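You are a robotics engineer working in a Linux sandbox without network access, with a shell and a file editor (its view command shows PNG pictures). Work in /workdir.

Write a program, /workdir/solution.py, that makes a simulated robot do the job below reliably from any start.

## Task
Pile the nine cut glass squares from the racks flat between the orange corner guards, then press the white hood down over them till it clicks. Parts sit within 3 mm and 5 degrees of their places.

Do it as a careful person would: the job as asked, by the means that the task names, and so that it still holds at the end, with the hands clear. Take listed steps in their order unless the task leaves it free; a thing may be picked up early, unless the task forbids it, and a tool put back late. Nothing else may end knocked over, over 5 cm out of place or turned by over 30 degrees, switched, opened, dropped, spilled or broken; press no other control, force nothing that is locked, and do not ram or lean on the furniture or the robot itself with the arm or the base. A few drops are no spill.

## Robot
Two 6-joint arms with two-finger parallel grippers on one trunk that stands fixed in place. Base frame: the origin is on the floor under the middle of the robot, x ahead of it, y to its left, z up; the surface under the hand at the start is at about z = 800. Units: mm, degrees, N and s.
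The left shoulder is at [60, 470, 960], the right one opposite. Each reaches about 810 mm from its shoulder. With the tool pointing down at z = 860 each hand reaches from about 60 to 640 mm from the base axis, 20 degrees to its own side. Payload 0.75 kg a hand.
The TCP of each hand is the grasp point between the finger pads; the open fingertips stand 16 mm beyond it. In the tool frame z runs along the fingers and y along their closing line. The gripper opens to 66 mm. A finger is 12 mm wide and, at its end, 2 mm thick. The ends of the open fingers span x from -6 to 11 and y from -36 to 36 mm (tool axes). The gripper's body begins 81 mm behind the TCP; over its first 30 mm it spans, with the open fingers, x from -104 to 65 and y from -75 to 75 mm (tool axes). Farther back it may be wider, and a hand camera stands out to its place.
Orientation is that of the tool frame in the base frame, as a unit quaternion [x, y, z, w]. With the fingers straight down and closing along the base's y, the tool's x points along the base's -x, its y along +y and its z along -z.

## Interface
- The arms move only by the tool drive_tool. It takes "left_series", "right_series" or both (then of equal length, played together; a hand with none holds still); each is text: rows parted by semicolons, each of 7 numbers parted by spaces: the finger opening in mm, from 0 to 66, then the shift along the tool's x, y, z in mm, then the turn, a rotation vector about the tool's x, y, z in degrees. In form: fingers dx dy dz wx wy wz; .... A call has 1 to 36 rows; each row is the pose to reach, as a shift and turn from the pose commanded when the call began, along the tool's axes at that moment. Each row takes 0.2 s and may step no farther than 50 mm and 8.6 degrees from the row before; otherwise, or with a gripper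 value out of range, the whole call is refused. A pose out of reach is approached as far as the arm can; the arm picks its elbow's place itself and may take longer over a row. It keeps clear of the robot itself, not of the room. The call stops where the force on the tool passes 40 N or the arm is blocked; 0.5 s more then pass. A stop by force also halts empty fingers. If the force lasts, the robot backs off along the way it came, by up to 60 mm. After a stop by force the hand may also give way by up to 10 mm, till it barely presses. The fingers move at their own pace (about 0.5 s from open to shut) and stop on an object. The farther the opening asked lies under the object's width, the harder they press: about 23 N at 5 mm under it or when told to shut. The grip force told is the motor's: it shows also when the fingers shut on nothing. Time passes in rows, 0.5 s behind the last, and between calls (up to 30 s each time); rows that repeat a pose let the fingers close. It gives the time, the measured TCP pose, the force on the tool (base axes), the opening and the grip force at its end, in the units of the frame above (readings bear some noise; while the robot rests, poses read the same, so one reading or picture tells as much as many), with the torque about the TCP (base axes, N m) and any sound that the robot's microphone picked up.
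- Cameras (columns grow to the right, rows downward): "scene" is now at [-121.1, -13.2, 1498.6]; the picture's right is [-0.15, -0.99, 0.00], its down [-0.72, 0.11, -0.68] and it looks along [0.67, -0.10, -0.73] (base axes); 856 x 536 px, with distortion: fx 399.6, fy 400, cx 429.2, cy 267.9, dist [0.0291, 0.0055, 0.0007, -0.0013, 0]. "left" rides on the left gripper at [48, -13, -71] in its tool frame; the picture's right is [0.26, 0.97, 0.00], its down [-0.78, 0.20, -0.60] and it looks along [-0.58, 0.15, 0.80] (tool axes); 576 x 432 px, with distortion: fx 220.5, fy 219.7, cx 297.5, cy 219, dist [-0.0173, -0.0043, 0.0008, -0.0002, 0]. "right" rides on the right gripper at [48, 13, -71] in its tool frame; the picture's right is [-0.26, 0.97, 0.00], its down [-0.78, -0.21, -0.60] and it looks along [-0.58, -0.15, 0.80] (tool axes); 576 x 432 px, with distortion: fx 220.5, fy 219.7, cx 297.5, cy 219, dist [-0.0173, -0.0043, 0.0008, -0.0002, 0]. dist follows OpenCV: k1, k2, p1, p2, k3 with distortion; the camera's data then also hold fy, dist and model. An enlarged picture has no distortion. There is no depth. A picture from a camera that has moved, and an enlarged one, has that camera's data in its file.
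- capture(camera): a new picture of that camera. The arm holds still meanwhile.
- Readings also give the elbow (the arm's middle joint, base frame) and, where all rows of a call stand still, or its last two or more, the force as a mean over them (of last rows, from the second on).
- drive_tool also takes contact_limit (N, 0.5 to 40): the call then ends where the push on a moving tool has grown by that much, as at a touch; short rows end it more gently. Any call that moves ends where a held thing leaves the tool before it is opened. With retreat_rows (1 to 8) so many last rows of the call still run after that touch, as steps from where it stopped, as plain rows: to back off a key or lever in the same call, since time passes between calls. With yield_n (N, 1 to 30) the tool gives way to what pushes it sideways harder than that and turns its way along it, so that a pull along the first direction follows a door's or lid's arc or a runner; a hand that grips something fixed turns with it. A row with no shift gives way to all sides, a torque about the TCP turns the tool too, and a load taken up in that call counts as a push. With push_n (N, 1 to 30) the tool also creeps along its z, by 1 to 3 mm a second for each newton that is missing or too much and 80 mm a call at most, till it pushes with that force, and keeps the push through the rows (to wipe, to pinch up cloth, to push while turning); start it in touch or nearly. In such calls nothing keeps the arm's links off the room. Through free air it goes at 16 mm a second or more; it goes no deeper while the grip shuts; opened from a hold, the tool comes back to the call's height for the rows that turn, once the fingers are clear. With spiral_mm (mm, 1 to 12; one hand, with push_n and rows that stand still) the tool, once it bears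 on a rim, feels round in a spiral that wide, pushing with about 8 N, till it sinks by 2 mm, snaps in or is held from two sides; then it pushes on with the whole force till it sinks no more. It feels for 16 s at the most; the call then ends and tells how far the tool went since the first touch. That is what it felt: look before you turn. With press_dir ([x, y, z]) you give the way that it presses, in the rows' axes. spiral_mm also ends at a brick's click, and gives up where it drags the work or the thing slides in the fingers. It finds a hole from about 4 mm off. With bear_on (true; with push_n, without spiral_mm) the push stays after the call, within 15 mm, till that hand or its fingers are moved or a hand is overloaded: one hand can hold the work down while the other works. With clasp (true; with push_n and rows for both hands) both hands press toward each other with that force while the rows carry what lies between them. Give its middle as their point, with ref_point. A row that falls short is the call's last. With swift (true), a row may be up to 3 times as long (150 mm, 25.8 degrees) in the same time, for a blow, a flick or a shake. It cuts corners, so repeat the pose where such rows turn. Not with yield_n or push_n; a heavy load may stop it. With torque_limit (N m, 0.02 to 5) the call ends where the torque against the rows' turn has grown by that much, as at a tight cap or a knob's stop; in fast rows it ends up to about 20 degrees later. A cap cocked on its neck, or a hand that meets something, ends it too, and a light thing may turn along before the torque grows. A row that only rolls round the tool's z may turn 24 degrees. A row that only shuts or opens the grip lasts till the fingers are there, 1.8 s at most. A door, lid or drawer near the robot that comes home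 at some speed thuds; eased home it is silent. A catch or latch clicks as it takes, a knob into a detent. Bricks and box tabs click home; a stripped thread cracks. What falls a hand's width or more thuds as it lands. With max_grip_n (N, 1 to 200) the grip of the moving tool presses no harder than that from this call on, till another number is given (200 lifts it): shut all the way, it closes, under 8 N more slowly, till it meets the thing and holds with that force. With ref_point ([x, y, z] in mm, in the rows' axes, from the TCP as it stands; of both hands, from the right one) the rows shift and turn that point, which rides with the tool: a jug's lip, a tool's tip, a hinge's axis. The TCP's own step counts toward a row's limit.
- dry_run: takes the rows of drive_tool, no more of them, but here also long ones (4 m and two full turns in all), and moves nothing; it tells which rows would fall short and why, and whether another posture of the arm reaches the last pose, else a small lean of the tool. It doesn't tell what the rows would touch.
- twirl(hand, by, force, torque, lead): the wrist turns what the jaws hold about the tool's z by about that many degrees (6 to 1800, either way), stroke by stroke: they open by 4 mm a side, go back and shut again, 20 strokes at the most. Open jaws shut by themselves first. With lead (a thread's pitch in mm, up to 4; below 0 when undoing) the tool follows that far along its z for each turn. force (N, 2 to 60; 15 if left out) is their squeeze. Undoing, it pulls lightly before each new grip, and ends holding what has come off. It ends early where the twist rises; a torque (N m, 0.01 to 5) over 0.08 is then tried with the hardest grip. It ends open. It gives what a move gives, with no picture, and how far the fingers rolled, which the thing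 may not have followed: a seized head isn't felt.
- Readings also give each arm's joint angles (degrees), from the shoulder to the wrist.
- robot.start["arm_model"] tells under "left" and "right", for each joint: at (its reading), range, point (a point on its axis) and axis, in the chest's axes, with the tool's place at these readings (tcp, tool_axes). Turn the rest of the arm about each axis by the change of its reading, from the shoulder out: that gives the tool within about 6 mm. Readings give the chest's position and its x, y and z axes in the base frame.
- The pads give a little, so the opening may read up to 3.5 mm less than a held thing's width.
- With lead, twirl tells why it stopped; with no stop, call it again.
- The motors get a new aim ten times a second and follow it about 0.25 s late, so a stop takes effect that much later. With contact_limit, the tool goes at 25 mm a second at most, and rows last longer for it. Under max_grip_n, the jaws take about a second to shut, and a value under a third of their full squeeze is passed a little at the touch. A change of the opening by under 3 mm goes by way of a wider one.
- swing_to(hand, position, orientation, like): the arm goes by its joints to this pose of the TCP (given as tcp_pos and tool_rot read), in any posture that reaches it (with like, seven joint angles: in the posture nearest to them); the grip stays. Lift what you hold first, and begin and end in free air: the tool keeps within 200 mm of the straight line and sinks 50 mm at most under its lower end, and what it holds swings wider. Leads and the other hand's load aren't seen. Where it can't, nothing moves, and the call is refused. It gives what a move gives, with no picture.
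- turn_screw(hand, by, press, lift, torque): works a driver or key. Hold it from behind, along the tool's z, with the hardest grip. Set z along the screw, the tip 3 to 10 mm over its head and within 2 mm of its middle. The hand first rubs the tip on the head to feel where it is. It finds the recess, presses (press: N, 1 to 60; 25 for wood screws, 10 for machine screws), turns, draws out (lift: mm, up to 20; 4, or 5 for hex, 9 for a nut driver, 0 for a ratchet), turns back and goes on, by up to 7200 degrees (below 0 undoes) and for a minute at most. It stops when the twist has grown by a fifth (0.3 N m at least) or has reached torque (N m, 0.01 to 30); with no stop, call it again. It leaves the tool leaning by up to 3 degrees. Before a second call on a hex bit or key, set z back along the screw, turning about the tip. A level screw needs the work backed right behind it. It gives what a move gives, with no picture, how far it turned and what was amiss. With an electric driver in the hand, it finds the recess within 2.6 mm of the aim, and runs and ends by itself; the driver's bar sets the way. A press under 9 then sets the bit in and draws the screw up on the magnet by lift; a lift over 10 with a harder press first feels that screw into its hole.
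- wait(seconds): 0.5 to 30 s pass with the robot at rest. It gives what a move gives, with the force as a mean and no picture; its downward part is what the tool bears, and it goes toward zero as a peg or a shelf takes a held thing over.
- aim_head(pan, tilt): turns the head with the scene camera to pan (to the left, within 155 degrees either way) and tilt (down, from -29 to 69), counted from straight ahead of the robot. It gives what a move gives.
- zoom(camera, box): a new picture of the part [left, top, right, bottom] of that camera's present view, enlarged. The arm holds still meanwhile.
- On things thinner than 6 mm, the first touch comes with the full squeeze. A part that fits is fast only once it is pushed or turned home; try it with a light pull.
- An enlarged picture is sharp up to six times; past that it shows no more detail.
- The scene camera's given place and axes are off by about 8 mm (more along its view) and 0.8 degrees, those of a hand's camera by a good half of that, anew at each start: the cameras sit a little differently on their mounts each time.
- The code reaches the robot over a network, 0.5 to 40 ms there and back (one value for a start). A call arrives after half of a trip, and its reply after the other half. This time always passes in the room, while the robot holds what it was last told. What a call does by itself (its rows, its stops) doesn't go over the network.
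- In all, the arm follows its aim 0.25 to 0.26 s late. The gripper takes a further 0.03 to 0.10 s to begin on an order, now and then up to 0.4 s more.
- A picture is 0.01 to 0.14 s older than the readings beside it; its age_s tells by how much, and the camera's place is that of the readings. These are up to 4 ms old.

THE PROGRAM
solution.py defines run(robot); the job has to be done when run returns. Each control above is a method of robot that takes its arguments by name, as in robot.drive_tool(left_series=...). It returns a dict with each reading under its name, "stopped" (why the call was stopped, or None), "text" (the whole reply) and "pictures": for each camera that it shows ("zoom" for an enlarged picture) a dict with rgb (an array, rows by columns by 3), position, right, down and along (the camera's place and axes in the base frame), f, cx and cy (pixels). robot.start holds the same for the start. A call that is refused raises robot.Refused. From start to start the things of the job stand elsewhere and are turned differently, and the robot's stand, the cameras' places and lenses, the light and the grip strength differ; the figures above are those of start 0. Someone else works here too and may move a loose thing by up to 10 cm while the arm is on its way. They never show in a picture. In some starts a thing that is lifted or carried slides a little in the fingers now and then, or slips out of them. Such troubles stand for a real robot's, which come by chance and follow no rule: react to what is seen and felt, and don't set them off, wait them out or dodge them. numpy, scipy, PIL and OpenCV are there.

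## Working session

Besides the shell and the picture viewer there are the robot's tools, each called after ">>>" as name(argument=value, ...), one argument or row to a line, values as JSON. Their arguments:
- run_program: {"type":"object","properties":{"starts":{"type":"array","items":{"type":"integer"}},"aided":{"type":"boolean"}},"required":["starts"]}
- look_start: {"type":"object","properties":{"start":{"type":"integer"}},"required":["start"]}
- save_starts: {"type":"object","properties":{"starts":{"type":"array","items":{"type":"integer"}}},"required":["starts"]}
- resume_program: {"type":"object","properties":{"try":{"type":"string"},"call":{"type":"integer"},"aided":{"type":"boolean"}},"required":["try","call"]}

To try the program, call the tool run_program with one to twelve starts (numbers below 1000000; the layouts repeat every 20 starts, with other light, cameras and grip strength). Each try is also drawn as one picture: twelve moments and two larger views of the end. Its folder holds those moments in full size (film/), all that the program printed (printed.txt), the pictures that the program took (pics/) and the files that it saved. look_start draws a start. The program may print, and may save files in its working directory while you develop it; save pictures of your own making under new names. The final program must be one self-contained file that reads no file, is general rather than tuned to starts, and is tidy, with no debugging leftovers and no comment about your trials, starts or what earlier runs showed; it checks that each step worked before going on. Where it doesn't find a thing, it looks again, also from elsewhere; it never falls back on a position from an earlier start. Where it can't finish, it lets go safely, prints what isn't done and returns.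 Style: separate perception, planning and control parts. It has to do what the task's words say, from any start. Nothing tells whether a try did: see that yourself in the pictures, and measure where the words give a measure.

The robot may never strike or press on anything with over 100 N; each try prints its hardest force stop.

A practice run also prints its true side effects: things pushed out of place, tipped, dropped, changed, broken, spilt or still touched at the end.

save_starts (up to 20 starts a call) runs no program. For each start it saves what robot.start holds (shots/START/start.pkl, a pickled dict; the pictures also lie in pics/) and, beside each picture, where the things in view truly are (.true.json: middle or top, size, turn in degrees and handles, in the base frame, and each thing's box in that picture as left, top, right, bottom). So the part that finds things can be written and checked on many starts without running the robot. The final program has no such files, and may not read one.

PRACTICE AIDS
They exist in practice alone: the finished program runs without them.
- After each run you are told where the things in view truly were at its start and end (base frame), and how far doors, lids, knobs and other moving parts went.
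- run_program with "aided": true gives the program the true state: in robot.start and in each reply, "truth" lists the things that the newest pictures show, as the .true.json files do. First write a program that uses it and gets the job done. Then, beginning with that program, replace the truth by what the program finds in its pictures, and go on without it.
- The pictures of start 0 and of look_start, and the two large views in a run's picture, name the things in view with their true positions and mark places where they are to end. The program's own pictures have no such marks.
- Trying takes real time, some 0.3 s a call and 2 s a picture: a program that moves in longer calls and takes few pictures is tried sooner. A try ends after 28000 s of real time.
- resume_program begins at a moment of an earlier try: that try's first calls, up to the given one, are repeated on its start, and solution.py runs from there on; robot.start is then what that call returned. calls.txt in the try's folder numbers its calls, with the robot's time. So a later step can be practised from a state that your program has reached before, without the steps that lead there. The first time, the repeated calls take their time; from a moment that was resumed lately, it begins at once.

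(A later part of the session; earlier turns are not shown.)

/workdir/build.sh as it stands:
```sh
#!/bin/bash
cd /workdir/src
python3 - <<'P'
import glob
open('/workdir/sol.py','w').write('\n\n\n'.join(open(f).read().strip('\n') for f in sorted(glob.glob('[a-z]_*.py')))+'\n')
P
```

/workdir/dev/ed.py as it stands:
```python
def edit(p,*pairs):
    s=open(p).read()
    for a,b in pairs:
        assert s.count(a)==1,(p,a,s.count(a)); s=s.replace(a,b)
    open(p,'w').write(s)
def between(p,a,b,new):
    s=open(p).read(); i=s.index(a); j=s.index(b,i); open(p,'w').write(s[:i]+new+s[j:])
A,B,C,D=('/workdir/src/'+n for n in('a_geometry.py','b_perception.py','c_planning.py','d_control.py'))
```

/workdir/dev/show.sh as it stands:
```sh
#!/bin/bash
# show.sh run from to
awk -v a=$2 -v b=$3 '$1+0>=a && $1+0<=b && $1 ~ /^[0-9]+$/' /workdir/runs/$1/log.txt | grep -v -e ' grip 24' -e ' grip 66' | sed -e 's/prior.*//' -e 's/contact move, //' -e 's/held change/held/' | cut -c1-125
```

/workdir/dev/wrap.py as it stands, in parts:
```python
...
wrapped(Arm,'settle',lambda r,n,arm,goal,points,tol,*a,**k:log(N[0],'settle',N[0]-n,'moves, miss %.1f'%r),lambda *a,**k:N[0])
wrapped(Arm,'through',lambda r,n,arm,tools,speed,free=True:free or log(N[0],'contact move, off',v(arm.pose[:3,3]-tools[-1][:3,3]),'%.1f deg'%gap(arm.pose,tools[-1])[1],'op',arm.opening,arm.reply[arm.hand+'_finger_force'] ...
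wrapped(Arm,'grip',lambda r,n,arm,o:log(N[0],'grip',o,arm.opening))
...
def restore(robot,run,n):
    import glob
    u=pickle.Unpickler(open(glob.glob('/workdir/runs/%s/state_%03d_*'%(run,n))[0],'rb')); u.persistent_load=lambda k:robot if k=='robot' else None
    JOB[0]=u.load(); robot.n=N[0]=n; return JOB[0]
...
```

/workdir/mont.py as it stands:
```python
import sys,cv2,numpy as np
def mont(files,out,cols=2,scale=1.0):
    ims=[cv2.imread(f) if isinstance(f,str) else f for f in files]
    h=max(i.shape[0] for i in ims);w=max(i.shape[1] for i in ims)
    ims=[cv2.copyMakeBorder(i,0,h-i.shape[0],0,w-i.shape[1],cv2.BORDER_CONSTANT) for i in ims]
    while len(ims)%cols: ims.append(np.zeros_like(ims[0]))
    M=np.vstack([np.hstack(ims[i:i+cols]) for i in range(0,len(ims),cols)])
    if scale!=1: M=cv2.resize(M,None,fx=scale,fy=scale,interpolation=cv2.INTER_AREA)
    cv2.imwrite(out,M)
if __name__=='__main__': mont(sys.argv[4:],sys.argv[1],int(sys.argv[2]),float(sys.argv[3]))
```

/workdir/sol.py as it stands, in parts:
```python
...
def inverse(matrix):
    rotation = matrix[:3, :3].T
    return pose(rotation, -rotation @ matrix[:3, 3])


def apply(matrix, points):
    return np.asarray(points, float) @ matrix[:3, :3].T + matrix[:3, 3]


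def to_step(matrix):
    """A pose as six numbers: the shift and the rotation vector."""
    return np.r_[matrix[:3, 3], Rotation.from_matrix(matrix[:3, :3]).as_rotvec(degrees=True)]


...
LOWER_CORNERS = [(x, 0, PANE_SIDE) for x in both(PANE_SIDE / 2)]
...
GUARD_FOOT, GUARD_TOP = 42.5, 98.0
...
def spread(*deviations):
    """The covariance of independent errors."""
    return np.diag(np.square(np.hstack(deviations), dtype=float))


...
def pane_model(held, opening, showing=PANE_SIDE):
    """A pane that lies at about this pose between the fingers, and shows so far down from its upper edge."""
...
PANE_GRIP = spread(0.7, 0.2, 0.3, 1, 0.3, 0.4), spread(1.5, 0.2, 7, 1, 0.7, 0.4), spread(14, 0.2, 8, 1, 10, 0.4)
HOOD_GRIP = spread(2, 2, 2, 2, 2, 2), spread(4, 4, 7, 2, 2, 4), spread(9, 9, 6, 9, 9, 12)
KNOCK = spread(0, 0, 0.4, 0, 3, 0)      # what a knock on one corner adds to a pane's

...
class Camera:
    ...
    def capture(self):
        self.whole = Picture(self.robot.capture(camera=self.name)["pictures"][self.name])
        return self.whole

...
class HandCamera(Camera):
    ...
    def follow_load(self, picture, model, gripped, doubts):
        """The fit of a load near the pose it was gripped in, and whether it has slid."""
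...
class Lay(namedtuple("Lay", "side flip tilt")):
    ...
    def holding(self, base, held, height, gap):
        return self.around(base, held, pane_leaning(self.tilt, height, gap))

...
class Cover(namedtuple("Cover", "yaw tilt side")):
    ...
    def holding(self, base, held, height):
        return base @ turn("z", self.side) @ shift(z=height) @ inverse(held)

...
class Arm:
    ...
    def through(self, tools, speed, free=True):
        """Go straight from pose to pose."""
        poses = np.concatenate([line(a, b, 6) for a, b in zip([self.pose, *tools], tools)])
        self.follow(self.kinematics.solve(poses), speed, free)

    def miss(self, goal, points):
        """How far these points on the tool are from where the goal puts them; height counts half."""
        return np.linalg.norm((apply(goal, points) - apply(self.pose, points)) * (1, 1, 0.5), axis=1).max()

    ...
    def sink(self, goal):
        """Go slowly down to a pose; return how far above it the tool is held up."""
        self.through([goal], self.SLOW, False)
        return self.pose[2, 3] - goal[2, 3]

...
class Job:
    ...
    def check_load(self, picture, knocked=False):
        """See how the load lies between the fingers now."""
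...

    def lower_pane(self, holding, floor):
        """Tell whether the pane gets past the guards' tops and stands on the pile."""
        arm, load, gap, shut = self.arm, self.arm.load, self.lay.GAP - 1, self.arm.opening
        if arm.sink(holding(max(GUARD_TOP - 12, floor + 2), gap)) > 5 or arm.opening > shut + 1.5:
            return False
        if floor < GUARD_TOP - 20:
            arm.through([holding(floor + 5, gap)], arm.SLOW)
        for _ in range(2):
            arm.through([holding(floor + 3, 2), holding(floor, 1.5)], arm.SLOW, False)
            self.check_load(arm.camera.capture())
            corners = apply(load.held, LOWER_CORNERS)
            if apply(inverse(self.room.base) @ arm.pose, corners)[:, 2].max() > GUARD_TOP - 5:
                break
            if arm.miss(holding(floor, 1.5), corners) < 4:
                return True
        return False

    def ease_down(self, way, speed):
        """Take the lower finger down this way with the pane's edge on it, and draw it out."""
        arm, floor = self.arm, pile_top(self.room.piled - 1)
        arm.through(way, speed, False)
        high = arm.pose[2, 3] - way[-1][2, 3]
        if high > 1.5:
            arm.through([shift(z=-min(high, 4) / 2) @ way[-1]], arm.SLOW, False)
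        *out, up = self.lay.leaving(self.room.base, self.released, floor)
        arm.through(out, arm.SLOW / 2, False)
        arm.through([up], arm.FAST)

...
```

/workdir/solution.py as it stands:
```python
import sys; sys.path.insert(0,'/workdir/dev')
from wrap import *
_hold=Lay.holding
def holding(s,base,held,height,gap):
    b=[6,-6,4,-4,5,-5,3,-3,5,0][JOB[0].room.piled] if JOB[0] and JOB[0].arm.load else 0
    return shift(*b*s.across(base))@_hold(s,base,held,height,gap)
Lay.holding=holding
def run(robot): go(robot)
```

```bash
cd /workdir; python3 dev/brief.py 033_start49 033_start58; grep -h ' op ' runs/033_start49/log.txt | awk '$(NF-1)<9' | sed -e 's/contact move, off//' | head -40
```

```text
== 033_start49

15 #0 l -90,200,0,0,0 L0,0,45 28:HELD[1, 0, 4, 0, 0, 0] 2 0 3 4 1 pile(0.8,0.94/117)
44 #1 l -54,200,0,-15,0 L0,0,52 7o5.0 61:HELD[1, -1, 0, -4, -5, -1] -1 63:HELD[-1, 1, 0, 3, 3, 1] 8 72:HELD[1, -1, 0, -2, -3, -1] -2o4.8 0o4.8 1o4.8 3 5 1 pile(-0.0,0.97/117)
88 #2 l -18,200,0,-15,0 L0,0,60 100:pane?0.65/191 100:HELD[0, 0, 8, 0, 0, 0] -0 1 -0o9.2 3 4 0 pile(0.7,0.97/119)
118 #3 l 18,200,0,-15,0 L0,0,52 7o4.8 141:HELD[1, -1, 0, -4, -5, -1] -2 143:HELD[-1, 1, 0, 3, 4, 1] 0 2 3 4 1 pile(-0.5,0.98/121)
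158 #4 l 54,200,0,-15,70 L0,0,60 1 2 2 4 -0 pile(0.7,0.98/123)
186 #5 l -116,-200,0,-30,70 L0,0,38 8 -2 8 -1o5.0 1o5.0 1o5.0 3 4 2 pile(1.5,0.94/67)
230 #6 l 90,200,0,-15,70 L0,0,60 -2 2 1 2 pile(0.5,0.97/129)
259 #7 l -80,-200,0,-30,70 L0,0,72 10 -1 9 -2 0 2 1o9.3 (-0,-3,2) (-0,-3,3) 2 pile(1.5,0.95/75)
301 #8 l -44,-200,0,-45,70 L270,180,66 312:HELD[-8, 0, 2, 0, -1, 0] -0 1 0o9.2 2 2 3 pile(-0.5,0.90/119) C165,50,0 C 335:hood?0.64/221 1 3 7 12 <351 drive_tool heard snap> 18 -0 -1 <357 Done: the panes lie flat between the guards and the hood has >
== 033_start58

15 #0 r -116,-200,180,-15,0 L0,180,38 9 -4 -1 3 4 5 2 pile(0.9,0.99/111)
51 #1 r -80,-200,180,-15,0 L0,180,45 9 -2 1 1 3 4 1 pile(0.9,0.98/111)
87 #2 r -44,-200,180,-15,0 L0,180,45 8 -0 -0 3 4 5 2 pile(0.9,0.99/111)
122 #3 l -90,200,0,0,0 L0,0,26 137:base[-2, -6] 5 144:HELD[0, 0, 0, -2, -4, 0] -3 146:HELD[0, 0, 0, 1, 4, 0] -2 -0 2 3 5 pile(-0.2,1.00/111)
160 #4 l -54,200,0,0,70 L0,0,26 4 -2 1 2 pile(-0.3,0.99/113)
190 #5 l -18,200,0,-15,70 L0,0,32 6 -6 0 4 1 2 pile(-0.5,0.99/113)
225 #6 l 18,200,0,-15,70 L0,0,32 -2 0 1 1 pile(0.6,0.87/113)
253 #7 l 54,200,0,-15,70 L0,0,32 6 -1 0 5 2 2 pile(-1.2,0.86/114)
288 #8 l 90,200,0,-30,70 L0,0,52 -2 0 3 2 2 pile(0.6,0.93/115) C C15,-60,0 -1 1 <337 drive_tool heard snap> 4 -0 -0 <342 Done: the panes lie flat between the guards and the hood has >
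33  [-0.3 -2.0 1.6] 0.7 deg op 4.5 20.0
35  [0.0 -2.4 0.4] 0.5 deg op 4.5 20.6
60  [0.1 -0.1 7.3] 0.7 deg op 5.0 20.2
62  [-0.5 -0.6 -0.8] 0.2 deg op 4.6 20.2
71  [1.1 -0.9 8.5] 1.2 deg op 4.4 20.0
73  [-0.9 1.2 -2.0] 0.4 deg op 4.8 19.6
77  [-0.3 -0.6 0.1] 0.3 deg op 4.8 20.2
79  [-0.4 -0.2 1.4] 0.4 deg op 4.8 20.1
105  [-0.0 -0.2 -0.2] 0.2 deg op 4.6 20.1
107  [-0.4 -0.9 0.9] 0.5 deg op 4.6 20.0
140  [0.6 -0.5 6.7] 0.7 deg op 4.8 20.0
142  [-0.6 -0.0 -1.8] 0.2 deg op 4.7 20.3
147  [-0.0 -0.2 0.2] 0.1 deg op 4.7 19.5
149  [-0.1 -0.2 2.1] 0.3 deg op 4.7 20.1
175  [0.3 -0.4 1.4] 0.3 deg op 4.3 20.2
177  [0.0 -0.3 2.4] 0.6 deg op 4.3 19.6
205  [0.7 -1.5 8.1] 0.9 deg op 4.7 19.7
207  [0.4 0.8 -2.0] 0.4 deg op 4.7 20.0
213  [0.4 -1.7 7.9] 0.8 deg op 4.6 20.2
215  [-0.3 -0.2 -1.3] 0.3 deg op 5.0 19.9
219  [0.7 -0.3 1.1] 0.2 deg op 5.0 20.2
221  [-0.4 -0.1 0.8] 0.1 deg op 5.0 19.5
249  [-0.3 -1.2 -1.9] 0.4 deg op 4.7 20.3
251  [-0.8 0.2 1.6] 0.4 deg op 4.7 20.1
276  [1.4 -2.3 10.2] 1.3 deg op 4.5 20.0
278  [-0.1 0.1 -1.4] 0.1 deg op 4.5 19.9
283  [2.2 -1.2 9.1] 1.3 deg op 4.5 20.4
285  [0.3 0.4 -1.6] 0.2 deg op 4.5 19.9
289  [0.6 0.3 0.1] 0.3 deg op 4.5 19.7
290  [-0.3 -0.3 2.1] 0.3 deg op 4.5 20.3
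318  [0.8 0.1 -0.5] 0.2 deg op 4.5 19.8
319  [0.1 0.9 1.0] 0.6 deg op 4.5 19.7
```

```bash
cd /workdir/dev; python3 - <<'P'
from ed import *
between(D,'    def lower_pane(self','    def ease_down','''    def lower_pane(self, holding, floor):
        """Tell whether the pane gets past the guards' tops and stands on the pile.

        One that is caught holds the tool up, or levers the jaws apart.
        """
        arm, load, pried = self.arm, self.arm.load, self.arm.opening + 1.5
        stages = int(np.ceil((GUARD_TOP - 6 - floor) / 12))
        for height in np.linspace(max(GUARD_TOP - 12, floor + 2), floor + 5, stages):
            if arm.sink(holding(height, self.lay.GAP - 1)) > 5 or arm.opening > pried:
                return False
        for _ in range(2):
            arm.through([holding(floor + 3, 2), holding(floor, 1.5)], arm.SLOW, False)
            self.check_load(arm.camera.capture(), knocked=arm.opening > pried)
            corners = apply(load.held, LOWER_CORNERS)
            if apply(inverse(self.room.base) @ arm.pose, corners)[:, 2].max() > GUARD_TOP - 5:
                break
            if arm.miss(holding(floor, 1.5), corners) < 4:
                return True
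        return False

''')
edit(B,('KNOCK = spread(0, 0, 0.4, 0, 3, 0) ','KNOCK = spread(0, 0.5, 0.4, 3, 3, 0.5) '))
P
cd ..; ./build.sh; cat > dev/t33.py <<'P'
import sys; sys.path.insert(0,'/workdir/dev')
import os; os.chdir('/tmp')
from util import *
import wrap
class R: pass
job=wrap.restore(R(),'032_start49',45); arm=job.arm
for f in ('060_left','066_left'):
    p=load(f'/workdir/runs/032_start49/pics/{f}.png')
    for kn in (0,1):
        m=pane_model(arm.load.held,4.5)
        fit,slid=arm.camera.follow_load(p,m,arm.load.gripped,[d+kn*KNOCK for d in PANE_GRIP])
        print(f,kn,to_step(inverse(arm.load.gripped)@fit.pose),fit.support,slid)
P
export OMP_NUM_THREADS=1; python3 dev/t33.py
```

```text
060_left 0 [-1.89  0.13  7.76  0.29  0.6   0.92] 0.9263803680981595 True
060_left 1 [-0.55  0.29  9.55  0.33  5.28  0.39] 0.9649122807017544 True
066_left 0 [0.22 0.07 6.91 0.35 0.58 0.85] 0.9166666666666666 True
066_left 1 [-0.6   0.24  9.29  0.36  5.55  0.36] 0.9532163742690059 True
```

```bash
cd /workdir; grep -h ' pane \[' runs/026_*/log.txt runs/033*/log.txt | grep 'prior \[14' | sed -e 's/.*pane \[//' -e 's/\].*sup//' -e 's#/# #' | awk '{print $1,$3,$5,$7}' | python3 -c "
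import sys,numpy as np
a=np.array([[float(x) for x in l.split()] for l in sys.stdin]); print(len(a)); print(np.percentile(a[:,2],[1,5,16,50,84,95,99])); print(np.percentile(a[:,0],[1,5,16,50,84,95,99]))"
cat >> dev/t33.py <<'P'
for f in ('060_left','066_left','049_left','071_left'):
    p=load(f'/workdir/runs/032_start49/pics/{f}.png')
    for ry in (3,5,7):
        m=pane_model(arm.load.held,4.5)
        fit,slid=arm.camera.follow_load(p,m,arm.load.gripped,[d+spread(0,.5,.4,ry,ry,.5) for d in PANE_GRIP])
        print(f,ry,to_step(inverse(arm.load.gripped)@fit.pose),round(fit.support,2),slid)
P
export OMP_NUM_THREADS=1; python3 dev/t33.py | tail -12
```

```text
413
[-3.852 -1.14  -0.3    0.2    0.7    1.4    2.388]
[-5.944 -2.44  -0.608 -0.1    0.5    1.44   2.476]
060_left 3 [-0.55  0.29  9.55  0.33  5.28  0.39] 0.96 True
060_left 5 [-1.33  0.51 10.81  0.34  7.82 -0.08] 0.97 True
060_left 7 [-1.48  0.55 11.08  0.34  8.55 -0.2 ] 0.97 True
066_left 3 [-0.6   0.24  9.29  0.36  5.55  0.36] 0.95 True
066_left 5 [-1.4   0.45 10.5   0.39  7.77 -0.06] 0.96 True
066_left 7 [-1.5   0.48 10.63  0.34  8.08 -0.12] 0.97 True
049_left 3 [-2.23 -3.65 28.16 -6.54 18.33  0.94] 0.98 True
049_left 5 [-2.47 -3.78 26.95 -7.02 16.03  1.11] 0.95 True
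049_left 7 [-1.1  -3.65 28.33 -7.2  18.53  1.21] 0.95 True
071_left 3 [-3.54 -2.38 26.6  -6.38  3.6  -0.57] 0.7 True
071_left 5 [-3.99 -1.86 28.86 -3.21  3.09 -1.  ] 0.64 True
071_left 7 [ -3.42  -3.63  14.64 -15.24  13.1   -0.26] 0.59 True
```

```bash
cd /workdir/dev; python3 - <<'P'
from ed import *
edit(B,('KNOCK = spread(0, 0.5, 0.4, 3, 3, 0.5) ','KNOCK = spread(0, 0.5, 0.4, 4, 5, 0.5) '))
P
cd ..; ./build.sh; cp dev/faults.py solution.py
```

```text
(no output)
```

>>> run_program(
  starts=[49,58,42],
  aided=true,
)

```text
start 49: the program ran to its end; ended at 1399 s after 624 calls; force stops 0; side effects: none; picture: runs/034_start49/film.png
truly, at the start (base frame, mm): square packing base middle [570.0, 162.0, 858.0], turned 26.0 degrees; cut glass square middle [406.0, 339.0, 871.0], turned -92.0 degrees; cut glass square middle [442.0, 338.0, 871.0], turned -92.0 degrees; cut glass square middle [478.0, 337.0, 871.0], turned -92.0 degrees; cut glass square middle [514.0, 336.0, 871.0], turned -92.0 degrees; cut glass square middle [550.0, 334.0, 871.0], turned -92.0 degrees; cut glass square middle [586.0, 333.0, 871.0], turned -92.0 degrees; cut glass square middle [366.0, -60.0, 871.0], turned -92.0 degrees; cut glass square middle [402.0, -61.0, 871.0], turned -92.0 degrees; cut glass square middle [438.0, -62.0, 871.0], turned -92.0 degrees; white packing hood middle [553.0, -31.0, 855.0], turned 163.0 degrees; single glass square middle [358.0, -467.0, 802.0], turned -83.0 degrees; first square of the left glass strip middle [606.0, -638.0, 802.0], turned -90.0 degrees; first square of the middle glass strip middle [606.0, -748.0, 802.0], turned -90.0 degrees; packing board middle [489.0, 136.0, 818.0], turned -92.0 degrees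; first square of the single glass strip middle [352.0, -297.0, 802.0], turned -91.0 degrees
truly, at the end (base frame, mm): square packing base middle [572.0, 160.0, 858.0], turned 27.0 degrees; white packing hood middle [572.0, 160.0, 888.0], turned -153.0 degrees; single glass square middle [358.0, -467.0, 802.0], turned -83.0 degrees; first square of the single glass strip middle [352.0, -297.0, 802.0], turned -91.0 degrees; second square of the single glass strip middle [461.0, -299.0, 802.0], turned -91.0 degrees
105 Setback: INJECTED lay.
112 Setback: INJECTED lay.
175 INJECTED slip
182 Setback: the load does not show between the fingers.
235 INJECTED base moved
241 Setback: the base is not where it was.
306 INJECTED hood moved
311 Setback: the hood is not where it was.
357 Setback: INJECTED lay.
364 Setback: INJECTED lay.
475 Setback: the hood is not where it was.
497 Setback: INJECTED hood.
530 Setback: INJECTED hood.
553 Setback: the hood does not go over the guards.
585 Setback: the left arm was stopped: stopped in row 13 (left hand): the held thing left the tool; the commanded pose is now the measured one.
624 Done: the panes lie flat between the guards and the hood has clicked home.

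start 58: the program ran to its end; ended at 1185 s after 550 calls; force stops 0; side effects: none; picture: runs/034_start58/film.png
truly, at the start (base frame, mm): square packing base middle [577.0, -31.0, 858.0], turned -3.0 degrees; cut glass square middle [375.0, 119.0, 871.0], turned -90.0 degrees; cut glass square middle [411.0, 119.0, 871.0], turned -90.0 degrees; cut glass square middle [447.0, 119.0, 871.0], turned -90.0 degrees; cut glass square middle [483.0, 120.0, 871.0], turned -90.0 degrees; cut glass square middle [519.0, 120.0, 871.0], turned -90.0 degrees; cut glass square middle [555.0, 120.0, 871.0], turned -90.0 degrees; cut glass square middle [351.0, -281.0, 871.0], turned -90.0 degrees; cut glass square middle [387.0, -281.0, 871.0], turned -90.0 degrees; cut glass square middle [423.0, -281.0, 871.0], turned -90.0 degrees; white packing hood middle [556.0, -240.0, 855.0], turned -117.0 degrees; packing board middle [466.0, -81.0, 818.0], turned -90.0 degrees; top square of the stack middle [725.0, 165.0, 973.0], turned -89.0 degrees; stacked glass square middle [724.0, 167.0, 963.0], turned -90.0 degrees; stacked glass square middle [724.0, 166.0, 958.0], turned -90.0 degrees; stacked glass square middle [724.0, 164.0, 953.0], turned -89.0 degrees
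truly, at the end (base frame, mm): square packing base middle [580.0, -30.0, 858.0], turned -3.0 degrees; cut glass square middle [578.0, -30.0, 871.0], turned -93.0 degrees; cut glass square middle [580.0, -31.0, 876.0], turned -93.0 degrees; cut glass square middle [580.0, -30.0, 881.0], turned -93.0 degrees; cut glass square middle [580.0, -30.0, 886.0], turned -93.0 degrees; cut glass square middle [581.0, -31.0, 891.0], turned -93.0 degrees; cut glass square middle [580.0, -29.0, 896.0], turned -93.0 degrees; cut glass square middle [581.0, -30.0, 856.0], turned -93.0 degrees; cut glass square middle [580.0, -31.0, 861.0], turned -93.0 degrees; cut glass square middle [580.0, -30.0, 866.0], turned -93.0 degrees; white packing hood middle [580.0, -30.0, 888.0], turned -93.0 degrees; first square of the single glass strip middle [352.0, -497.0, 802.0], turned -91.0 degrees; single glass square middle [358.0, -667.0, 802.0], turned -83.0 degrees; second square of the single glass strip middle [461.0, -499.0, 802.0], turned -91.0 degrees; third square of the single glass strip middle [570.0, -501.0, 802.0], turned -91.0 degrees
104 Setback: INJECTED lay.
111 Setback: INJECTED lay.
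176 INJECTED slip
183 Setback: the load does not show between the fingers.
235 INJECTED base moved
235 Setback: the pane cannot be laid as it is held.
292 INJECTED hood moved
294 Setback: the hood is not where it was.
342 Setback: INJECTED lay.
349 Setback: INJECTED lay.
490 Setback: INJECTED hood.
496 Setback: INJECTED hood.
550 Done: the panes lie flat between the guards and the hood has clicked home.

start 42: the program ran to its end; ended at 1744 s after 808 calls; force stops 0; side effects: none; picture: runs/034_start42/film.png
truly, at the start (base frame, mm): square packing base middle [465.0, -92.0, 858.0], turned -30.0 degrees; cut glass square middle [348.0, 130.0, 871.0], turned -90.0 degrees; cut glass square middle [384.0, 130.0, 871.0], turned -90.0 degrees; cut glass square middle [420.0, 130.0, 871.0], turned -90.0 degrees; cut glass square middle [456.0, 130.0, 871.0], turned -90.0 degrees; cut glass square middle [492.0, 130.0, 871.0], turned -90.0 degrees; cut glass square middle [528.0, 130.0, 871.0], turned -90.0 degrees; cut glass square middle [322.0, -270.0, 871.0], turned -90.0 degrees; cut glass square middle [358.0, -270.0, 871.0], turned -90.0 degrees; cut glass square middle [394.0, -270.0, 871.0], turned -90.0 degrees; white packing hood middle [513.0, -265.0, 855.0], turned -90.0 degrees; packing board middle [438.0, -70.0, 818.0], turned -90.0 degrees; first square of the single glass strip middle [302.0, -447.0, 802.0], turned -91.0 degrees; second square of the single glass strip middle [411.0, -449.0, 802.0], turned -91.0 degrees; leaflet middle [718.0, -127.0, 933.0], turned -93.0 degrees; third square of the single glass strip middle [520.0, -451.0, 802.0], turned -91.0 degrees
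truly, at the end (base frame, mm): square packing base middle [466.0, -94.0, 858.0], turned -31.0 degrees; cut glass square middle [466.0, -94.0, 856.0], turned -121.0 degrees; cut glass square middle [466.0, -94.0, 876.0], turned 59.0 degrees; cut glass square middle [465.0, -93.0, 881.0], turned -121.0 degrees; cut glass square middle [466.0, -95.0, 886.0], turned -121.0 degrees; cut glass square middle [467.0, -93.0, 891.0], turned -121.0 degrees; cut glass square middle [466.0, -94.0, 896.0], turned -121.0 degrees; cut glass square middle [466.0, -94.0, 861.0], turned -121.0 degrees; cut glass square middle [465.0, -93.0, 866.0], turned -121.0 degrees; cut glass square middle [466.0, -93.0, 871.0], turned -121.0 degrees; white packing hood middle [466.0, -94.0, 888.0], turned -121.0 degrees; first square of the single glass strip middle [302.0, -447.0, 802.0], turned -91.0 degrees; single glass square middle [308.0, -617.0, 802.0], turned -83.0 degrees; second square of the single glass strip middle [411.0, -449.0, 802.0], turned -91.0 degrees; third square of the single glass strip middle [520.0, -451.0, 802.0], turned -91.0 degrees
107 Setback: the pane does not go down between the guards.
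156 Setback: the pane does not go down between the guards.
247 Setback: the pane does not go down between the guards.
296 Setback: the pane does not go down between the guards.
383 Setback: INJECTED lay.
390 Setback: INJECTED lay.
467 INJECTED slip
474 Setback: the load does not show between the fingers.
526 INJECTED base moved
532 Setback: the base is not where it was.
589 INJECTED hood moved
591 Setback: the hood is not where it was.
640 Setback: INJECTED lay.
647 Setback: INJECTED lay.
752 Setback: INJECTED hood.
758 Setback: INJECTED hood.
808 Done: the panes lie flat between the guards and the hood has clicked home.
```

```bash
cd /workdir; python3 dev/brief.py 034_start49 | tail -2 | cut -c1-2200; python3 dev/brief.py 034_start42 | head -6 | cut -c1-1800
```

```text
395 #7 l 18,200,0,0,70 L270,0,52 409:base[-3, -3] -2 3 3 4 1 pile(0.3,0.94/131)
425 #8 l -44,-200,0,-45,70 L270,180,60 10 -2 10 -1 0 2 -0 (1,3,2) (2,3,4) 3 pile(1.0,0.89/133) C165,50,0 C 473:hood?0.32/217 475:hood?0.39/195 <475 Setback: the hood is not where it was.> 481:hood?0.35/522 pile(1.0,0.88/134) C345,-60,0 C <497 Setback: INJECTED hood.> 1 1 -2 0 513:hood?0.49/579 pile(1.0,0.89/133) C165,60,0 C <530 Setback: INJECTED hood.> -2 17 0 2 9 <553 Setback: the hood does not go over the guards.> -2 557:HELD[-1, 4, 0, 3, 0, 0] 10 -1 -0 569:hood?0.36/521 pile(1.0,0.89/133) C345,-60,0 C <585 drive_tool STOP stopped in row 13 (left hand): the held thing left> <585 Setback: the left arm was stopped: stopped in row 13 (left ha> 14 594:hood?0.41/576 pile(1.0,0.88/134) C0,-60,0 C 1 -2 <619 drive_tool heard snap> 3 -0 -2 <624 Done: the panes lie flat between the guards and the hood has >
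== 034_start42

15 #0 l -90,200,0,0,0 L0,0,38 7 -5 -0 0 1 2 1 2 3 2 pile(1.1,0.98/119)
55 #1 l -54,200,0,0,70 L0,0,38 7 77:HELD[0, 0, 0, -3, 2, -1] -2 8 -2 8 -1 9 -0 8 -0 <107 Setback: the pane does not go down between the guards.> -1 111:HELD[0, 1, 4, 0, 0, 0] L0,0,32 6 -1 6 -0 7 1 7 0 7 -0 <156 Setback: the pane does not go down between the guards.> -0 9 1 9 0 9 1 9 0 1 1 2 pile(1.1,0.98/121)
198 #1 l -90,200,0,0,0 L0,0,26 7 -2 8 -0 7 -4 7 -3 7 -2 <247 Setback: the pane does not go down between the guards.> -1 L0,0,38 7 -2 8 -3 7 -2 8 -3 6 -0 <296 Setback: the pane does not go down between the guards.> 0 (3,1,12) 2 12 2 -0 -0 2 pile(1.1,0.98/121)
327 #1 r -116,-200,180,-15,0 L0,180,60 341:base[4, -1] (-0,3,8) 346:pane?0.65/182 346:pane?0.65/182 -3 (-0,4,7) 356:pane?0.61/176 356:pane?0.60/175 356:pane?0.61/173 356:HELD[-1, 0, 0, 1, 4, 0] -0 360:pane?0.64/167 3 2 3 3 2 4 6 2 pile(0.7,0.97/120)
```

```bash
cd /workdir; dev/show.sh 034_start42 70 107 | grep -v -e 'pane \[' -e settle | cut -c1-120
```

```text
71 TRUE-believed [3.6 -0.2 -0.1] base at [465.0, -92.0, 858.0] -30.0 depth 18
71 held [-1.1 -0.0 0.0 -0.0 -0.0 0.1] in base [46.9 -63.9 107.6 47.3 45.1 107.6]
71 base [-0.7 0.1 0.2 -0.0 -0.0 -0.1] sup 0.98/101 z2 1 
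75 TRUE-believed [3.0 -0.3 0.2] base at [465.0, -92.0, 858.0] -30.0 depth 18
75 held [-0.0 0.0 -0.0 -0.1 0.0 -0.0] in base [47.6 -61.2 107.1 47.4 47.8 107.4]
75 base [-0.5 0.5 -0.3 0.0 0.0 -0.0] sup 0.95/95 z2 1 
76 off [-0.3 -0.6 7.4] 1.1 deg op 4.6 33.2
77 TRUE-believed [2.1 -2.5 -1.2] base at [465.0, -92.0, 858.0] -30.0 depth 18
77 held [0.2 -0.3 0.1 -2.7 2.0 -1.0] in base [54.4 -58.7 100.7 49.9 50.2 99.8]
78 off [-0.6 0.2 -1.7] 0.5 deg op 4.3 32.7
79 TRUE-believed [2.6 -2.9 0.2] base at [465.0, -92.0, 858.0] -30.0 depth 18
79 held [0.0 0.2 0.1 1.9 0.3 0.3] in base [49.3 -57.1 109.7 45.1 51.8 111.3]
82 TRUE-believed [2.8 -3.3 0.1] base at [465.0, -92.0, 858.0] -30.0 depth 18
82 held [0.6 0.1 0.0 0.5 -0.0 0.2] in base [47.3 -64.2 107.7 47.5 44.8 108.2]
82 base [0.2 0.1 0.6 -0.0 -0.1 -0.0] sup 0.95/92 z2 0 
83 off [-0.5 -1.5 7.7] 1.1 deg op 4.2 33.0
84 TRUE-believed [2.3 -2.6 -0.2] base at [465.0, -92.0, 858.0] -30.0 depth 18
84 held [0.2 -0.3 0.1 -0.8 -0.8 0.1] in base [49.9 -68.6 98.9 51.2 40.4 96.9]
85 off [-1.1 0.0 -2.1] 0.4 deg op 4.3 33.5
86 TRUE-believed [2.7 -2.6 0.7] base at [465.0, -92.0, 858.0] -30.0 depth 18
86 held [0.2 0.2 0.0 0.3 -0.8 0.1] in base [45.1 -68.4 110.6 47.9 40.6 108.9]
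88 TRUE-believed [2.5 -1.7 0.6] base at [465.0, -92.0, 858.0] -30.0 depth 18
88 held [-0.0 0.0 0.0 0.2 -0.0 0.1] in base [46.8 -61.7 106.5 46.6 47.3 106.8]
88 base [-0.1 0.1 0.2 -0.0 -0.0 -0.0] sup 0.88/95 z2 0 
89 off [-0.4 -1.6 7.9] 1.0 deg op 4.2 32.9
90 TRUE-believed [2.9 -1.3 0.7] base at [465.0, -92.0, 858.0] -30.0 depth 18
90 held [0.1 -0.2 0.1 -0.7 -0.2 -0.1] in base [50.1 -64.7 98.7 50.8 44.3 96.9]
91 off [-0.5 0.2 -0.9] 0.3 deg op 3.9 33.5
92 TRUE-believed [2.4 -1.3 0.4] base at [465.0, -92.0, 858.0] -30.0 depth 18
92 held [0.1 0.2 -0.0 0.5 -0.5 0.0] in base [46.4 -62.9 111.6 47.4 46.0 110.4]
95 TRUE-believed [2.4 -0.8 0.5] base at [465.0, -92.0, 858.0] -30.0 depth 17
95 held [-0.0 0.1 0.0 0.4 -0.0 0.1] in base [46.7 -59.2 107.6 47.0 49.8 107.6]
95 base [-0.4 -0.1 -0.2 0.0 0.0 0.1] sup 0.95/99 z2 1 
96 off [-0.2 -1.6 8.8] 1.0 deg op 3.9 32.6
97 TRUE-believed [3.1 -2.0 0.0] base at [465.0, -92.0, 858.0] -30.0 depth 17
97 held [-0.0 -0.1 0.1 -0.3 0.3 -0.1] in base [50.7 -59.6 98.8 50.0 49.4 97.6]
98 off [0.5 0.5 -0.2] 0.5 deg op 3.9 32.7
99 TRUE-believed [2.5 -2.1 0.4] base at [465.0, -92.0, 858.0] -30.0 depth 17
99 held [0.1 0.1 0.0 0.1 -0.6 0.1] in base [48.4 -57.4 112.8 47.9 51.6 112.0]
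103 TRUE-believed [2.6 -1.4 -0.3] base at [465.0, -92.0, 858.0] -30.0 depth 17
103 held [0.0 0.1 0.0 0.4 0.0 0.1] in base [46.5 -62.2 108.5 46.6 46.8 108.3]
103 base [0.1 -0.0 0.3 -0.0 -0.0 -0.0] sup 0.86/95 z2 0 
104 off [-0.1 -1.7 8.0] 1.2 deg op 4.5 33.2
105 TRUE-believed [2.4 -2.2 0.5] base at [465.0, -92.0, 858.0] -30.0 depth 17
105 held [-0.0 -0.2 0.1 -0.7 0.5 -0.2] in base [51.5 -62.9 98.8 50.5 46.1 97.6]
106 off [-0.1 -0.4 -0.5] 0.3 deg op 4.1 33.1
107 TRUE-believed [1.6 -1.5 0.9] base at [465.0, -92.0, 858.0] -30.0 depth 17
107 held [0.1 0.2 -0.0 0.3 -0.6 0.0] in base [47.8 -62.3 112.1 47.9 46.7 111.4]
107 SAID Setback: the pane does not go down between the guards.
```

```bash
cd /workdir; dev/show.sh 034_start49 462 600 | grep -v -e settle -e 'rack \[' -e 'pile \[' | cut -c1-110
```

```text
462 off [1.3 3.1 2.5] 0.4 deg op 66.0 0.1
463 off [1.6 3.0 3.7] 0.5 deg op 66.0 0.1
464 off [0.7 -0.9 3.0] 0.7 deg op 66.0 0.1
467 base [0.1 -0.4 -0.1 0.0 0.1 -0.1] sup 0.96/240 z2 0 
468 hood [0.4 -0.0 -0.2 0.1 -0.4 -0.0] sup 0.85/458 z2 2 
468 COVER (np.float64(45.22069514477465), Cover(yaw=165, tilt=50, side=0))
468 COVER None
471 base [-0.6 -0.5 -0.6 -0.2 0.1 0.1] sup 0.94/170 z2 1 
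473 hood [3.5 0.6 3.6 -0.2 -0.4 0.2] sup 0.32/217 z2 17 
475 hood [5.3 1.5 1.2 -0.0 -0.1 0.3] sup 0.39/195 z2 22 
475 SAID Setback: the hood is not where it was.
481 hood [-2.2 -5.1 -4.6 -0.3 1.0 -1.4] sup 0.35/522 z2 13 
484 base [0.1 -0.0 -0.1 0.0 0.1 0.0] sup 0.94/173 z2 0 
485 hood [-0.8 -0.2 0.8 0.0 -0.0 0.0] sup 0.94/453 z2 0 
485 stock 9 []
486 base [-0.1 0.1 -0.2 0.0 0.1 0.1] sup 0.97/241 z2 0 
487 hood [-0.0 -0.1 0.0 -0.0 0.0 -0.0] sup 0.96/564 z2 0 
487 COVER (np.float64(47.66136042692948), Cover(yaw=345, tilt=-60, side=0))
487 COVER None
490 base [0.5 0.3 2.0 -0.1 0.0 0.1] sup 0.81/110 z2 1 
492 hood [0.6 0.9 -0.4 0.0 0.0 0.0] sup 0.99/105 z2 1 
494 hood [0.2 0.0 -0.1 -0.1 0.1 -0.0] sup 0.99/170 z2 0 
496 grip 0 28.2
497 SAID Setback: INJECTED hood.
498 off [0.4 0.9 0.6] 0.3 deg op 28.2 19.9
501 hood [0.2 -0.1 0.9 -0.3 -0.1 -0.4] sup 0.99/246 z2 0 
501 hood [0.3 -0.2 0.9 -0.3 -0.1 -0.4] sup 0.99/248 z2 0 
501 hood [0.6 -0.1 0.9 -0.3 -0.1 -0.5] sup 0.99/248 z2 0 
501 TRUE-believed [5.2 -1.2 0.5] base at [571.0, 160.0, 858.0] 27.0 depth 0
501 held [0.2 -0.3 0.9 -0.3 -0.1 -0.4] in base [-158.3 481.8 298.0]
504 off [-0.5 0.6 0.8] 0.1 deg op 28.1 20.1
506 off [0.9 0.2 -1.5] 0.3 deg op 66.0 0.1
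507 off [1.5 0.0 0.1] 0.3 deg op 66.0 0.0
513 hood [-2.9 -4.3 -4.6 -1.3 0.5 -1.7] sup 0.49/579 z2 14 
516 base [0.1 -0.0 -0.1 0.0 0.1 0.0] sup 0.93/173 z2 0 
517 hood [-0.8 -0.2 0.8 0.0 -0.0 0.0] sup 0.93/450 z2 0 
517 stock 9 []
518 base [-0.1 0.1 -0.1 0.0 0.1 0.0] sup 0.96/240 z2 0 
519 hood [-0.1 -0.0 0.0 -0.1 0.0 -0.0] sup 0.96/564 z2 0 
519 COVER (np.float64(54.26094917741692), Cover(yaw=165, tilt=60, side=0))
519 COVER None
523 base [-1.4 -1.4 -1.1 -0.3 0.2 -0.0] sup 0.97/167 z2 1 
525 hood [1.5 1.8 0.2 -0.0 0.1 0.1] sup 0.93/217 z2 3 
527 hood [-0.1 0.3 -0.4 0.1 0.0 0.1] sup 1.00/151 z2 0 
529 grip 0 28.3
530 SAID Setback: INJECTED hood.
531 off [-0.0 0.6 -1.9] 0.4 deg op 28.3 20.0
534 hood [-0.5 -0.1 -1.8 -0.3 0.8 -0.4] sup 0.94/131 z2 1 
534 hood [-0.5 -0.1 -1.9 -0.3 0.6 -0.3] sup 0.95/132 z2 0 
534 hood [-0.5 -0.0 -1.8 -0.3 0.8 -0.4] sup 0.94/132 z2 0 
534 TRUE-believed [4.1 -1.4 2.2] base at [571.0, 160.0, 858.0] 27.0 depth 0
534 held [-0.9 -0.2 -1.8 -0.3 0.8 -0.4] in base [-21.7 413.7 298.5]
537 base [0.1 -0.0 -0.1 0.0 0.1 -0.0] sup 0.94/173 z2 0 
538 hood [0.2 -0.1 -0.1 -0.1 -0.3 0.0] sup 0.95/132 z2 0 
538 hood [0.3 -0.1 -0.1 -0.0 -0.3 0.0] sup 0.95/132 z2 0 
538 hood [0.3 -0.2 -0.1 -0.0 -0.4 0.1] sup 0.95/132 z2 0 
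538 TRUE-believed [5.0 -1.4 2.4] base at [571.0, 160.0, 858.0] 27.0 depth 0
538 held [0.4 -0.1 -0.1 -0.1 -0.3 0.0] in base [-22.7 413.7 298.1]
541 base [-0.1 0.1 -0.2 0.0 0.1 0.1] sup 0.97/181 z2 0 
543 hood [0.2 -0.1 0.2 0.0 -1.0 0.3] sup 1.00/133 z2 0 
543 hood [0.2 -0.1 0.2 0.1 -1.0 0.3] sup 1.00/133 z2 0 
543 hood [0.2 -0.1 0.2 0.1 -1.1 0.3] sup 1.00/132 z2 0 
543 TRUE-believed [2.8 -1.6 0.1] base at [571.0, 160.0, 858.0] 27.0 depth 0
543 held [0.3 0.1 0.3 0.1 -0.7 0.3] in base [5.7 -2.3 105.9]
543 base [0.0 0.0 0.0 0.0 0.0 0.0] sup 0.00/0 z2 0 
544 off [1.4 -0.3 16.7] 1.8 deg op 27.7 20.2
545 off [-0.3 -0.7 0.5] 0.6 deg op 27.7 20.1
549 hood [-1.9 1.0 0.3 1.1 0.7 0.6] sup 1.00/124 z2 2 
549 hood [-1.9 1.0 0.3 1.1 0.7 0.6] sup 1.00/124 z2 1 
549 hood [-1.9 1.0 0.4 1.1 0.8 0.7] sup 1.00/124 z2 0 
549 TRUE-believed [3.2 -1.3 0.9] base at [571.0, 160.0, 858.0] 27.0 depth 0
549 held [-2.9 1.6 0.1 1.0 1.7 0.3] in base [-4.8 -1.0 107.1]
549 base [0.0 0.0 0.0 0.0 0.0 0.0] sup 0.00/0 z2 0 
551 hood [-1.9 1.0 0.3 1.1 0.7 0.6] sup 1.00/124 z2 2 
551 hood [-1.9 1.0 0.3 1.1 0.7 0.6] sup 1.00/124 z2 1 
551 hood [-1.9 1.0 0.4 1.1 0.8 0.7] sup 1.00/124 z2 0 
551 TRUE-believed [3.7 -0.9 0.5] base at [571.0, 160.0, 858.0] 27.0 depth 0
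551 held [-0.0 -0.0 0.0 -0.0 -0.0 0.0] in base [-3.4 -3.0 105.5]
551 base [0.0 0.0 0.0 0.0 0.0 0.0] sup 0.00/0 z2 0 
552 off [0.0 -0.5 2.0] 0.4 deg op 27.6 20.3
553 off [0.0 -2.5 9.3] 0.9 deg op 27.6 20.1
553 SAID Setback: the hood does not go over the guards.
554 off [-0.9 0.2 -1.5] 0.4 deg op 27.6 20.2
557 hood [-2.4 3.3 0.3 3.6 0.8 1.0] sup 0.92/122 z2 8 
557 hood [-2.3 4.0 0.5 3.1 1.3 0.3] sup 0.93/122 z2 4 
557 hood [-2.5 3.2 0.6 4.0 1.2 1.3] sup 0.92/121 z2 0 
557 TRUE-believed [3.8 -1.1 2.0] base at [571.0, 160.0, 858.0] 27.0 depth 0
557 held [-0.6 3.7 -0.0 2.6 0.2 0.4] in base [-21.5 409.6 300.8]
560 off [1.9 0.8 10.0] 1.1 deg op 26.4 20.1
562 off [-0.6 -0.2 -1.4] 0.2 deg op 65.5 0.0
563 off [0.1 1.0 -0.1] 0.1 deg op 65.5 0.0
569 hood [-1.9 -5.1 -5.3 -0.4 1.0 -1.3] sup 0.36/521 z2 13 
572 base [0.1 -0.0 -0.1 0.0 0.1 -0.0] sup 0.92/172 z2 0 
573 hood [-0.2 -0.1 0.3 0.0 -0.1 -0.0] sup 0.88/449 z2 0 
573 stock 9 []
574 base [-0.3 0.1 -0.2 0.0 0.1 0.0] sup 0.96/240 z2 0 
575 hood [-0.1 -0.1 0.0 -0.1 0.0 0.0] sup 0.94/577 z2 0 
575 COVER (np.float64(59.1736821836202), Cover(yaw=345, tilt=-60, side=0))
575 COVER None
578 base [-0.2 0.5 1.8 0.1 -0.1 -0.1] sup 0.81/107 z2 1 
580 hood [-0.2 0.2 -0.9 0.0 0.1 -0.1] sup 0.99/106 z2 0 
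582 hood [0.1 0.0 -0.8 -0.0 0.2 0.0] sup 0.99/173 z2 1 
584 grip 0 28.1
585 drive_tool STOP stopped in row 13 (left hand): the held thing left the tool; the commanded pose is now the
585 SAID Setback: the left arm was stopped: stopped in row 13 (left hand): the held thing left the tool; the c
587 off [0.7 1.3 14.0] 1.4 deg op 66.0 0.0
594 hood [-1.9 -4.6 -4.7 -1.1 1.7 -1.8] sup 0.41/576 z2 16 
597 base [0.2 -0.0 -0.1 0.0 0.1 -0.0] sup 0.92/172 z2 0 
598 hood [-0.7 -0.3 0.8 0.0 -0.1 -0.0] sup 0.98/447 z2 0 
598 stock 9 []
599 base [-0.2 0.1 -0.1 0.0 0.1 0.1] sup 0.96/240 z2 0 
600 hood [-0.0 -0.0 -0.0 -0.0 0.0 -0.0] sup 0.99/548 z2 0 
600 COVER (np.float64(60.57951894025661), Cover(yaw=0, tilt=-60, side=0))
600 COVER None
```

```bash
cd /workdir; cat > dev/t34.py <<'P'
import re,glob,numpy as np
for f in sorted(glob.glob('/workdir/runs/03[2-9]_*/log.txt')):
    L=open(f).read().split('\n'); before=None; true=None; caught=False; lay=None; out=[]
    num=lambda s,k=0:np.array([float(x) for x in re.findall(r'\[([^\]]*)\]',s)[k].split()])
    for l in L:
        if ' LAY ' in l: lay=re.findall(r'tilt=(\d+)',l)
        if 'TRUE-bel' in l: t=num(l)
        if 'contact move' in l: caught=num(l)[2]>5 and before is not None
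        if 'held change' in l:
            c=num(l,1)
            if len(c)==6 and caught and 104<before[2]<111:
                y=(before[1]+before[4])/2+true[1]; sw=(c[1]+c[4]-before[1]-before[4])/2; dz=(c[5]-c[2])-(before[5]-before[2])
                ry=num(l)[4]
                out.append('%s:y%+.0f sw%+.1f dz%+.1f/%+.1f'%(lay[0],y,sw*np.sign(y),dz*np.sign(y),(c[5]-c[2])*np.sign(y)))
            caught=False
            if len(c)==6: before,true=c,t
    print(f[14:25],' | '.join(out))
P
python3 dev/t34.py; r=runs/034_start49; python3 mont.py pics/m.png 2 1 $r/o473_hood.jpg $r/o475_hood.jpg $r/o525_hood.jpg $r/o582_hood.jpg; grep -E '^47[35] hood' $r/log.txt
```

```text
032_start49 
032_start54 60:y+8 sw+3.2 dz+4.5/+4.6 | 60:y+4 sw+5.1 dz+4.7/+4.4 | 60:y-8 sw+5.9 dz+5.2/+5.3 | 60:y+8 sw+10.6 dz-10.4/-10.2 | 60:y+5 sw+9.6 dz-8.9/-8.5
033_start49 52:y-9 sw+8.6 dz+9.0/+9.1 | 52:y-5 sw+7.9 dz+7.8/+7.3 | 52:y-5 sw+9.4 dz+9.8/+9.8 | 38:y-8 sw+4.6 dz+3.2/+3.5 | 38:y-4 sw+4.4 dz+4.0/+3.9 | 72:y-6 sw+7.8 dz+5.4/+5.0 | 72:y-3 sw+7.6 dz+6.5/+6.6
033_start58 38:y+6 sw+3.2 dz-2.8/-3.1 | 45:y-7 sw+0.2 dz-3.4/-3.3 | 45:y+5 sw+4.0 dz-4.5/-4.9 | 26:y-5 sw+7.7 dz+3.9/+4.3 | 32:y-6 sw+2.0 dz+2.4/+2.7 | 32:y-6 sw+2.9 dz+2.0/+2.1
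034_start42 38:y+7 sw+0.4 dz+3.6/+3.3 | 38:y-7 sw-2.5 dz+1.2/+0.9 | 38:y-13 sw+4.4 dz+2.5/+2.0 | 38:y-9 sw+3.0 dz+2.1/+1.8 | 38:y-6 sw+0.4 dz+1.2/+1.2 | 38:y-9 sw+0.7 dz+1.0/+1.2 | 32:y-9 sw+1.8 dz+1.4/+1.3 | 32:y-14 sw+0.2 dz+0.7/+1.0 | 32:y-15 sw+1.1 dz+0.6/+0.5 | 32:y-19 sw+0.5 dz-0.0/+0.4 | 32:y-23 sw+1.2 dz+0.3/+0.2 | 26:y-6 sw-1.2 dz+0.9/+1.1 | 26:y-13 sw+1.1 dz+1.4/+1.4 | 26:y-15 sw+0.4 dz+2.3/+2.1 | 26:y-19 sw+2.3 dz+1.7/+1.7 | 26:y-16 sw+1.8 dz+2.1/+1.6 | 38:y-9 sw+1.3 dz+1.2/+1.4 | 38:y-11 sw+1.3 dz+1.2/+0.6 | 38:y-15 sw-0.3 dz+1.0/+1.0 | 38:y-20 sw+2.5 dz+2.1/+2.1 | 38:y-14 sw+1.1 dz+1.5/+1.0 | 60:y-8 sw-0.7 dz-2.5/-2.6 | 60:y-5 sw+1.1 dz-5.8/-5.7 | 60:y-7 sw-1.9 dz-3.5/-3.5 | 60:y-4 sw+0.8 dz-3.4/-3.2 | 52:y+5 sw+0.2 dz+1.3/+1.2
034_start49 45:y+7 sw+0.4 dz+4.1/+4.1 | 52:y-11 sw+7.2 dz+7.2/+7.4 | 52:y-5 sw+6.5 dz+6.2/+6.4 | 66:y+2 sw+7.8 dz-8.3/-8.1 | 60:y+7 sw+3.9 dz-3.3/-2.5 | 60:y+4 sw+4.2 dz-3.1/-2.8
034_start58 38:y+7 sw+1.9 dz-2.0/-2.2 | 45:y-7 sw-1.1 dz-2.4/-2.3 | 52:y+8 sw-2.5 dz+0.7/+0.3 | 52:y+5 sw-3.4 dz+1.9/+1.5
473 hood [3.5 0.6 3.6 -0.2 -0.4 0.2] sup 0.32/217 z2 17 prior [1.1 1.0 1.4 0.4 0.3 0.3] 0.3s
475 hood [5.3 1.5 1.2 -0.0 -0.1 0.3] sup 0.39/195 z2 22 prior [1.2 1.1 1.5 0.4 0.3 0.3] 0.2s
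```

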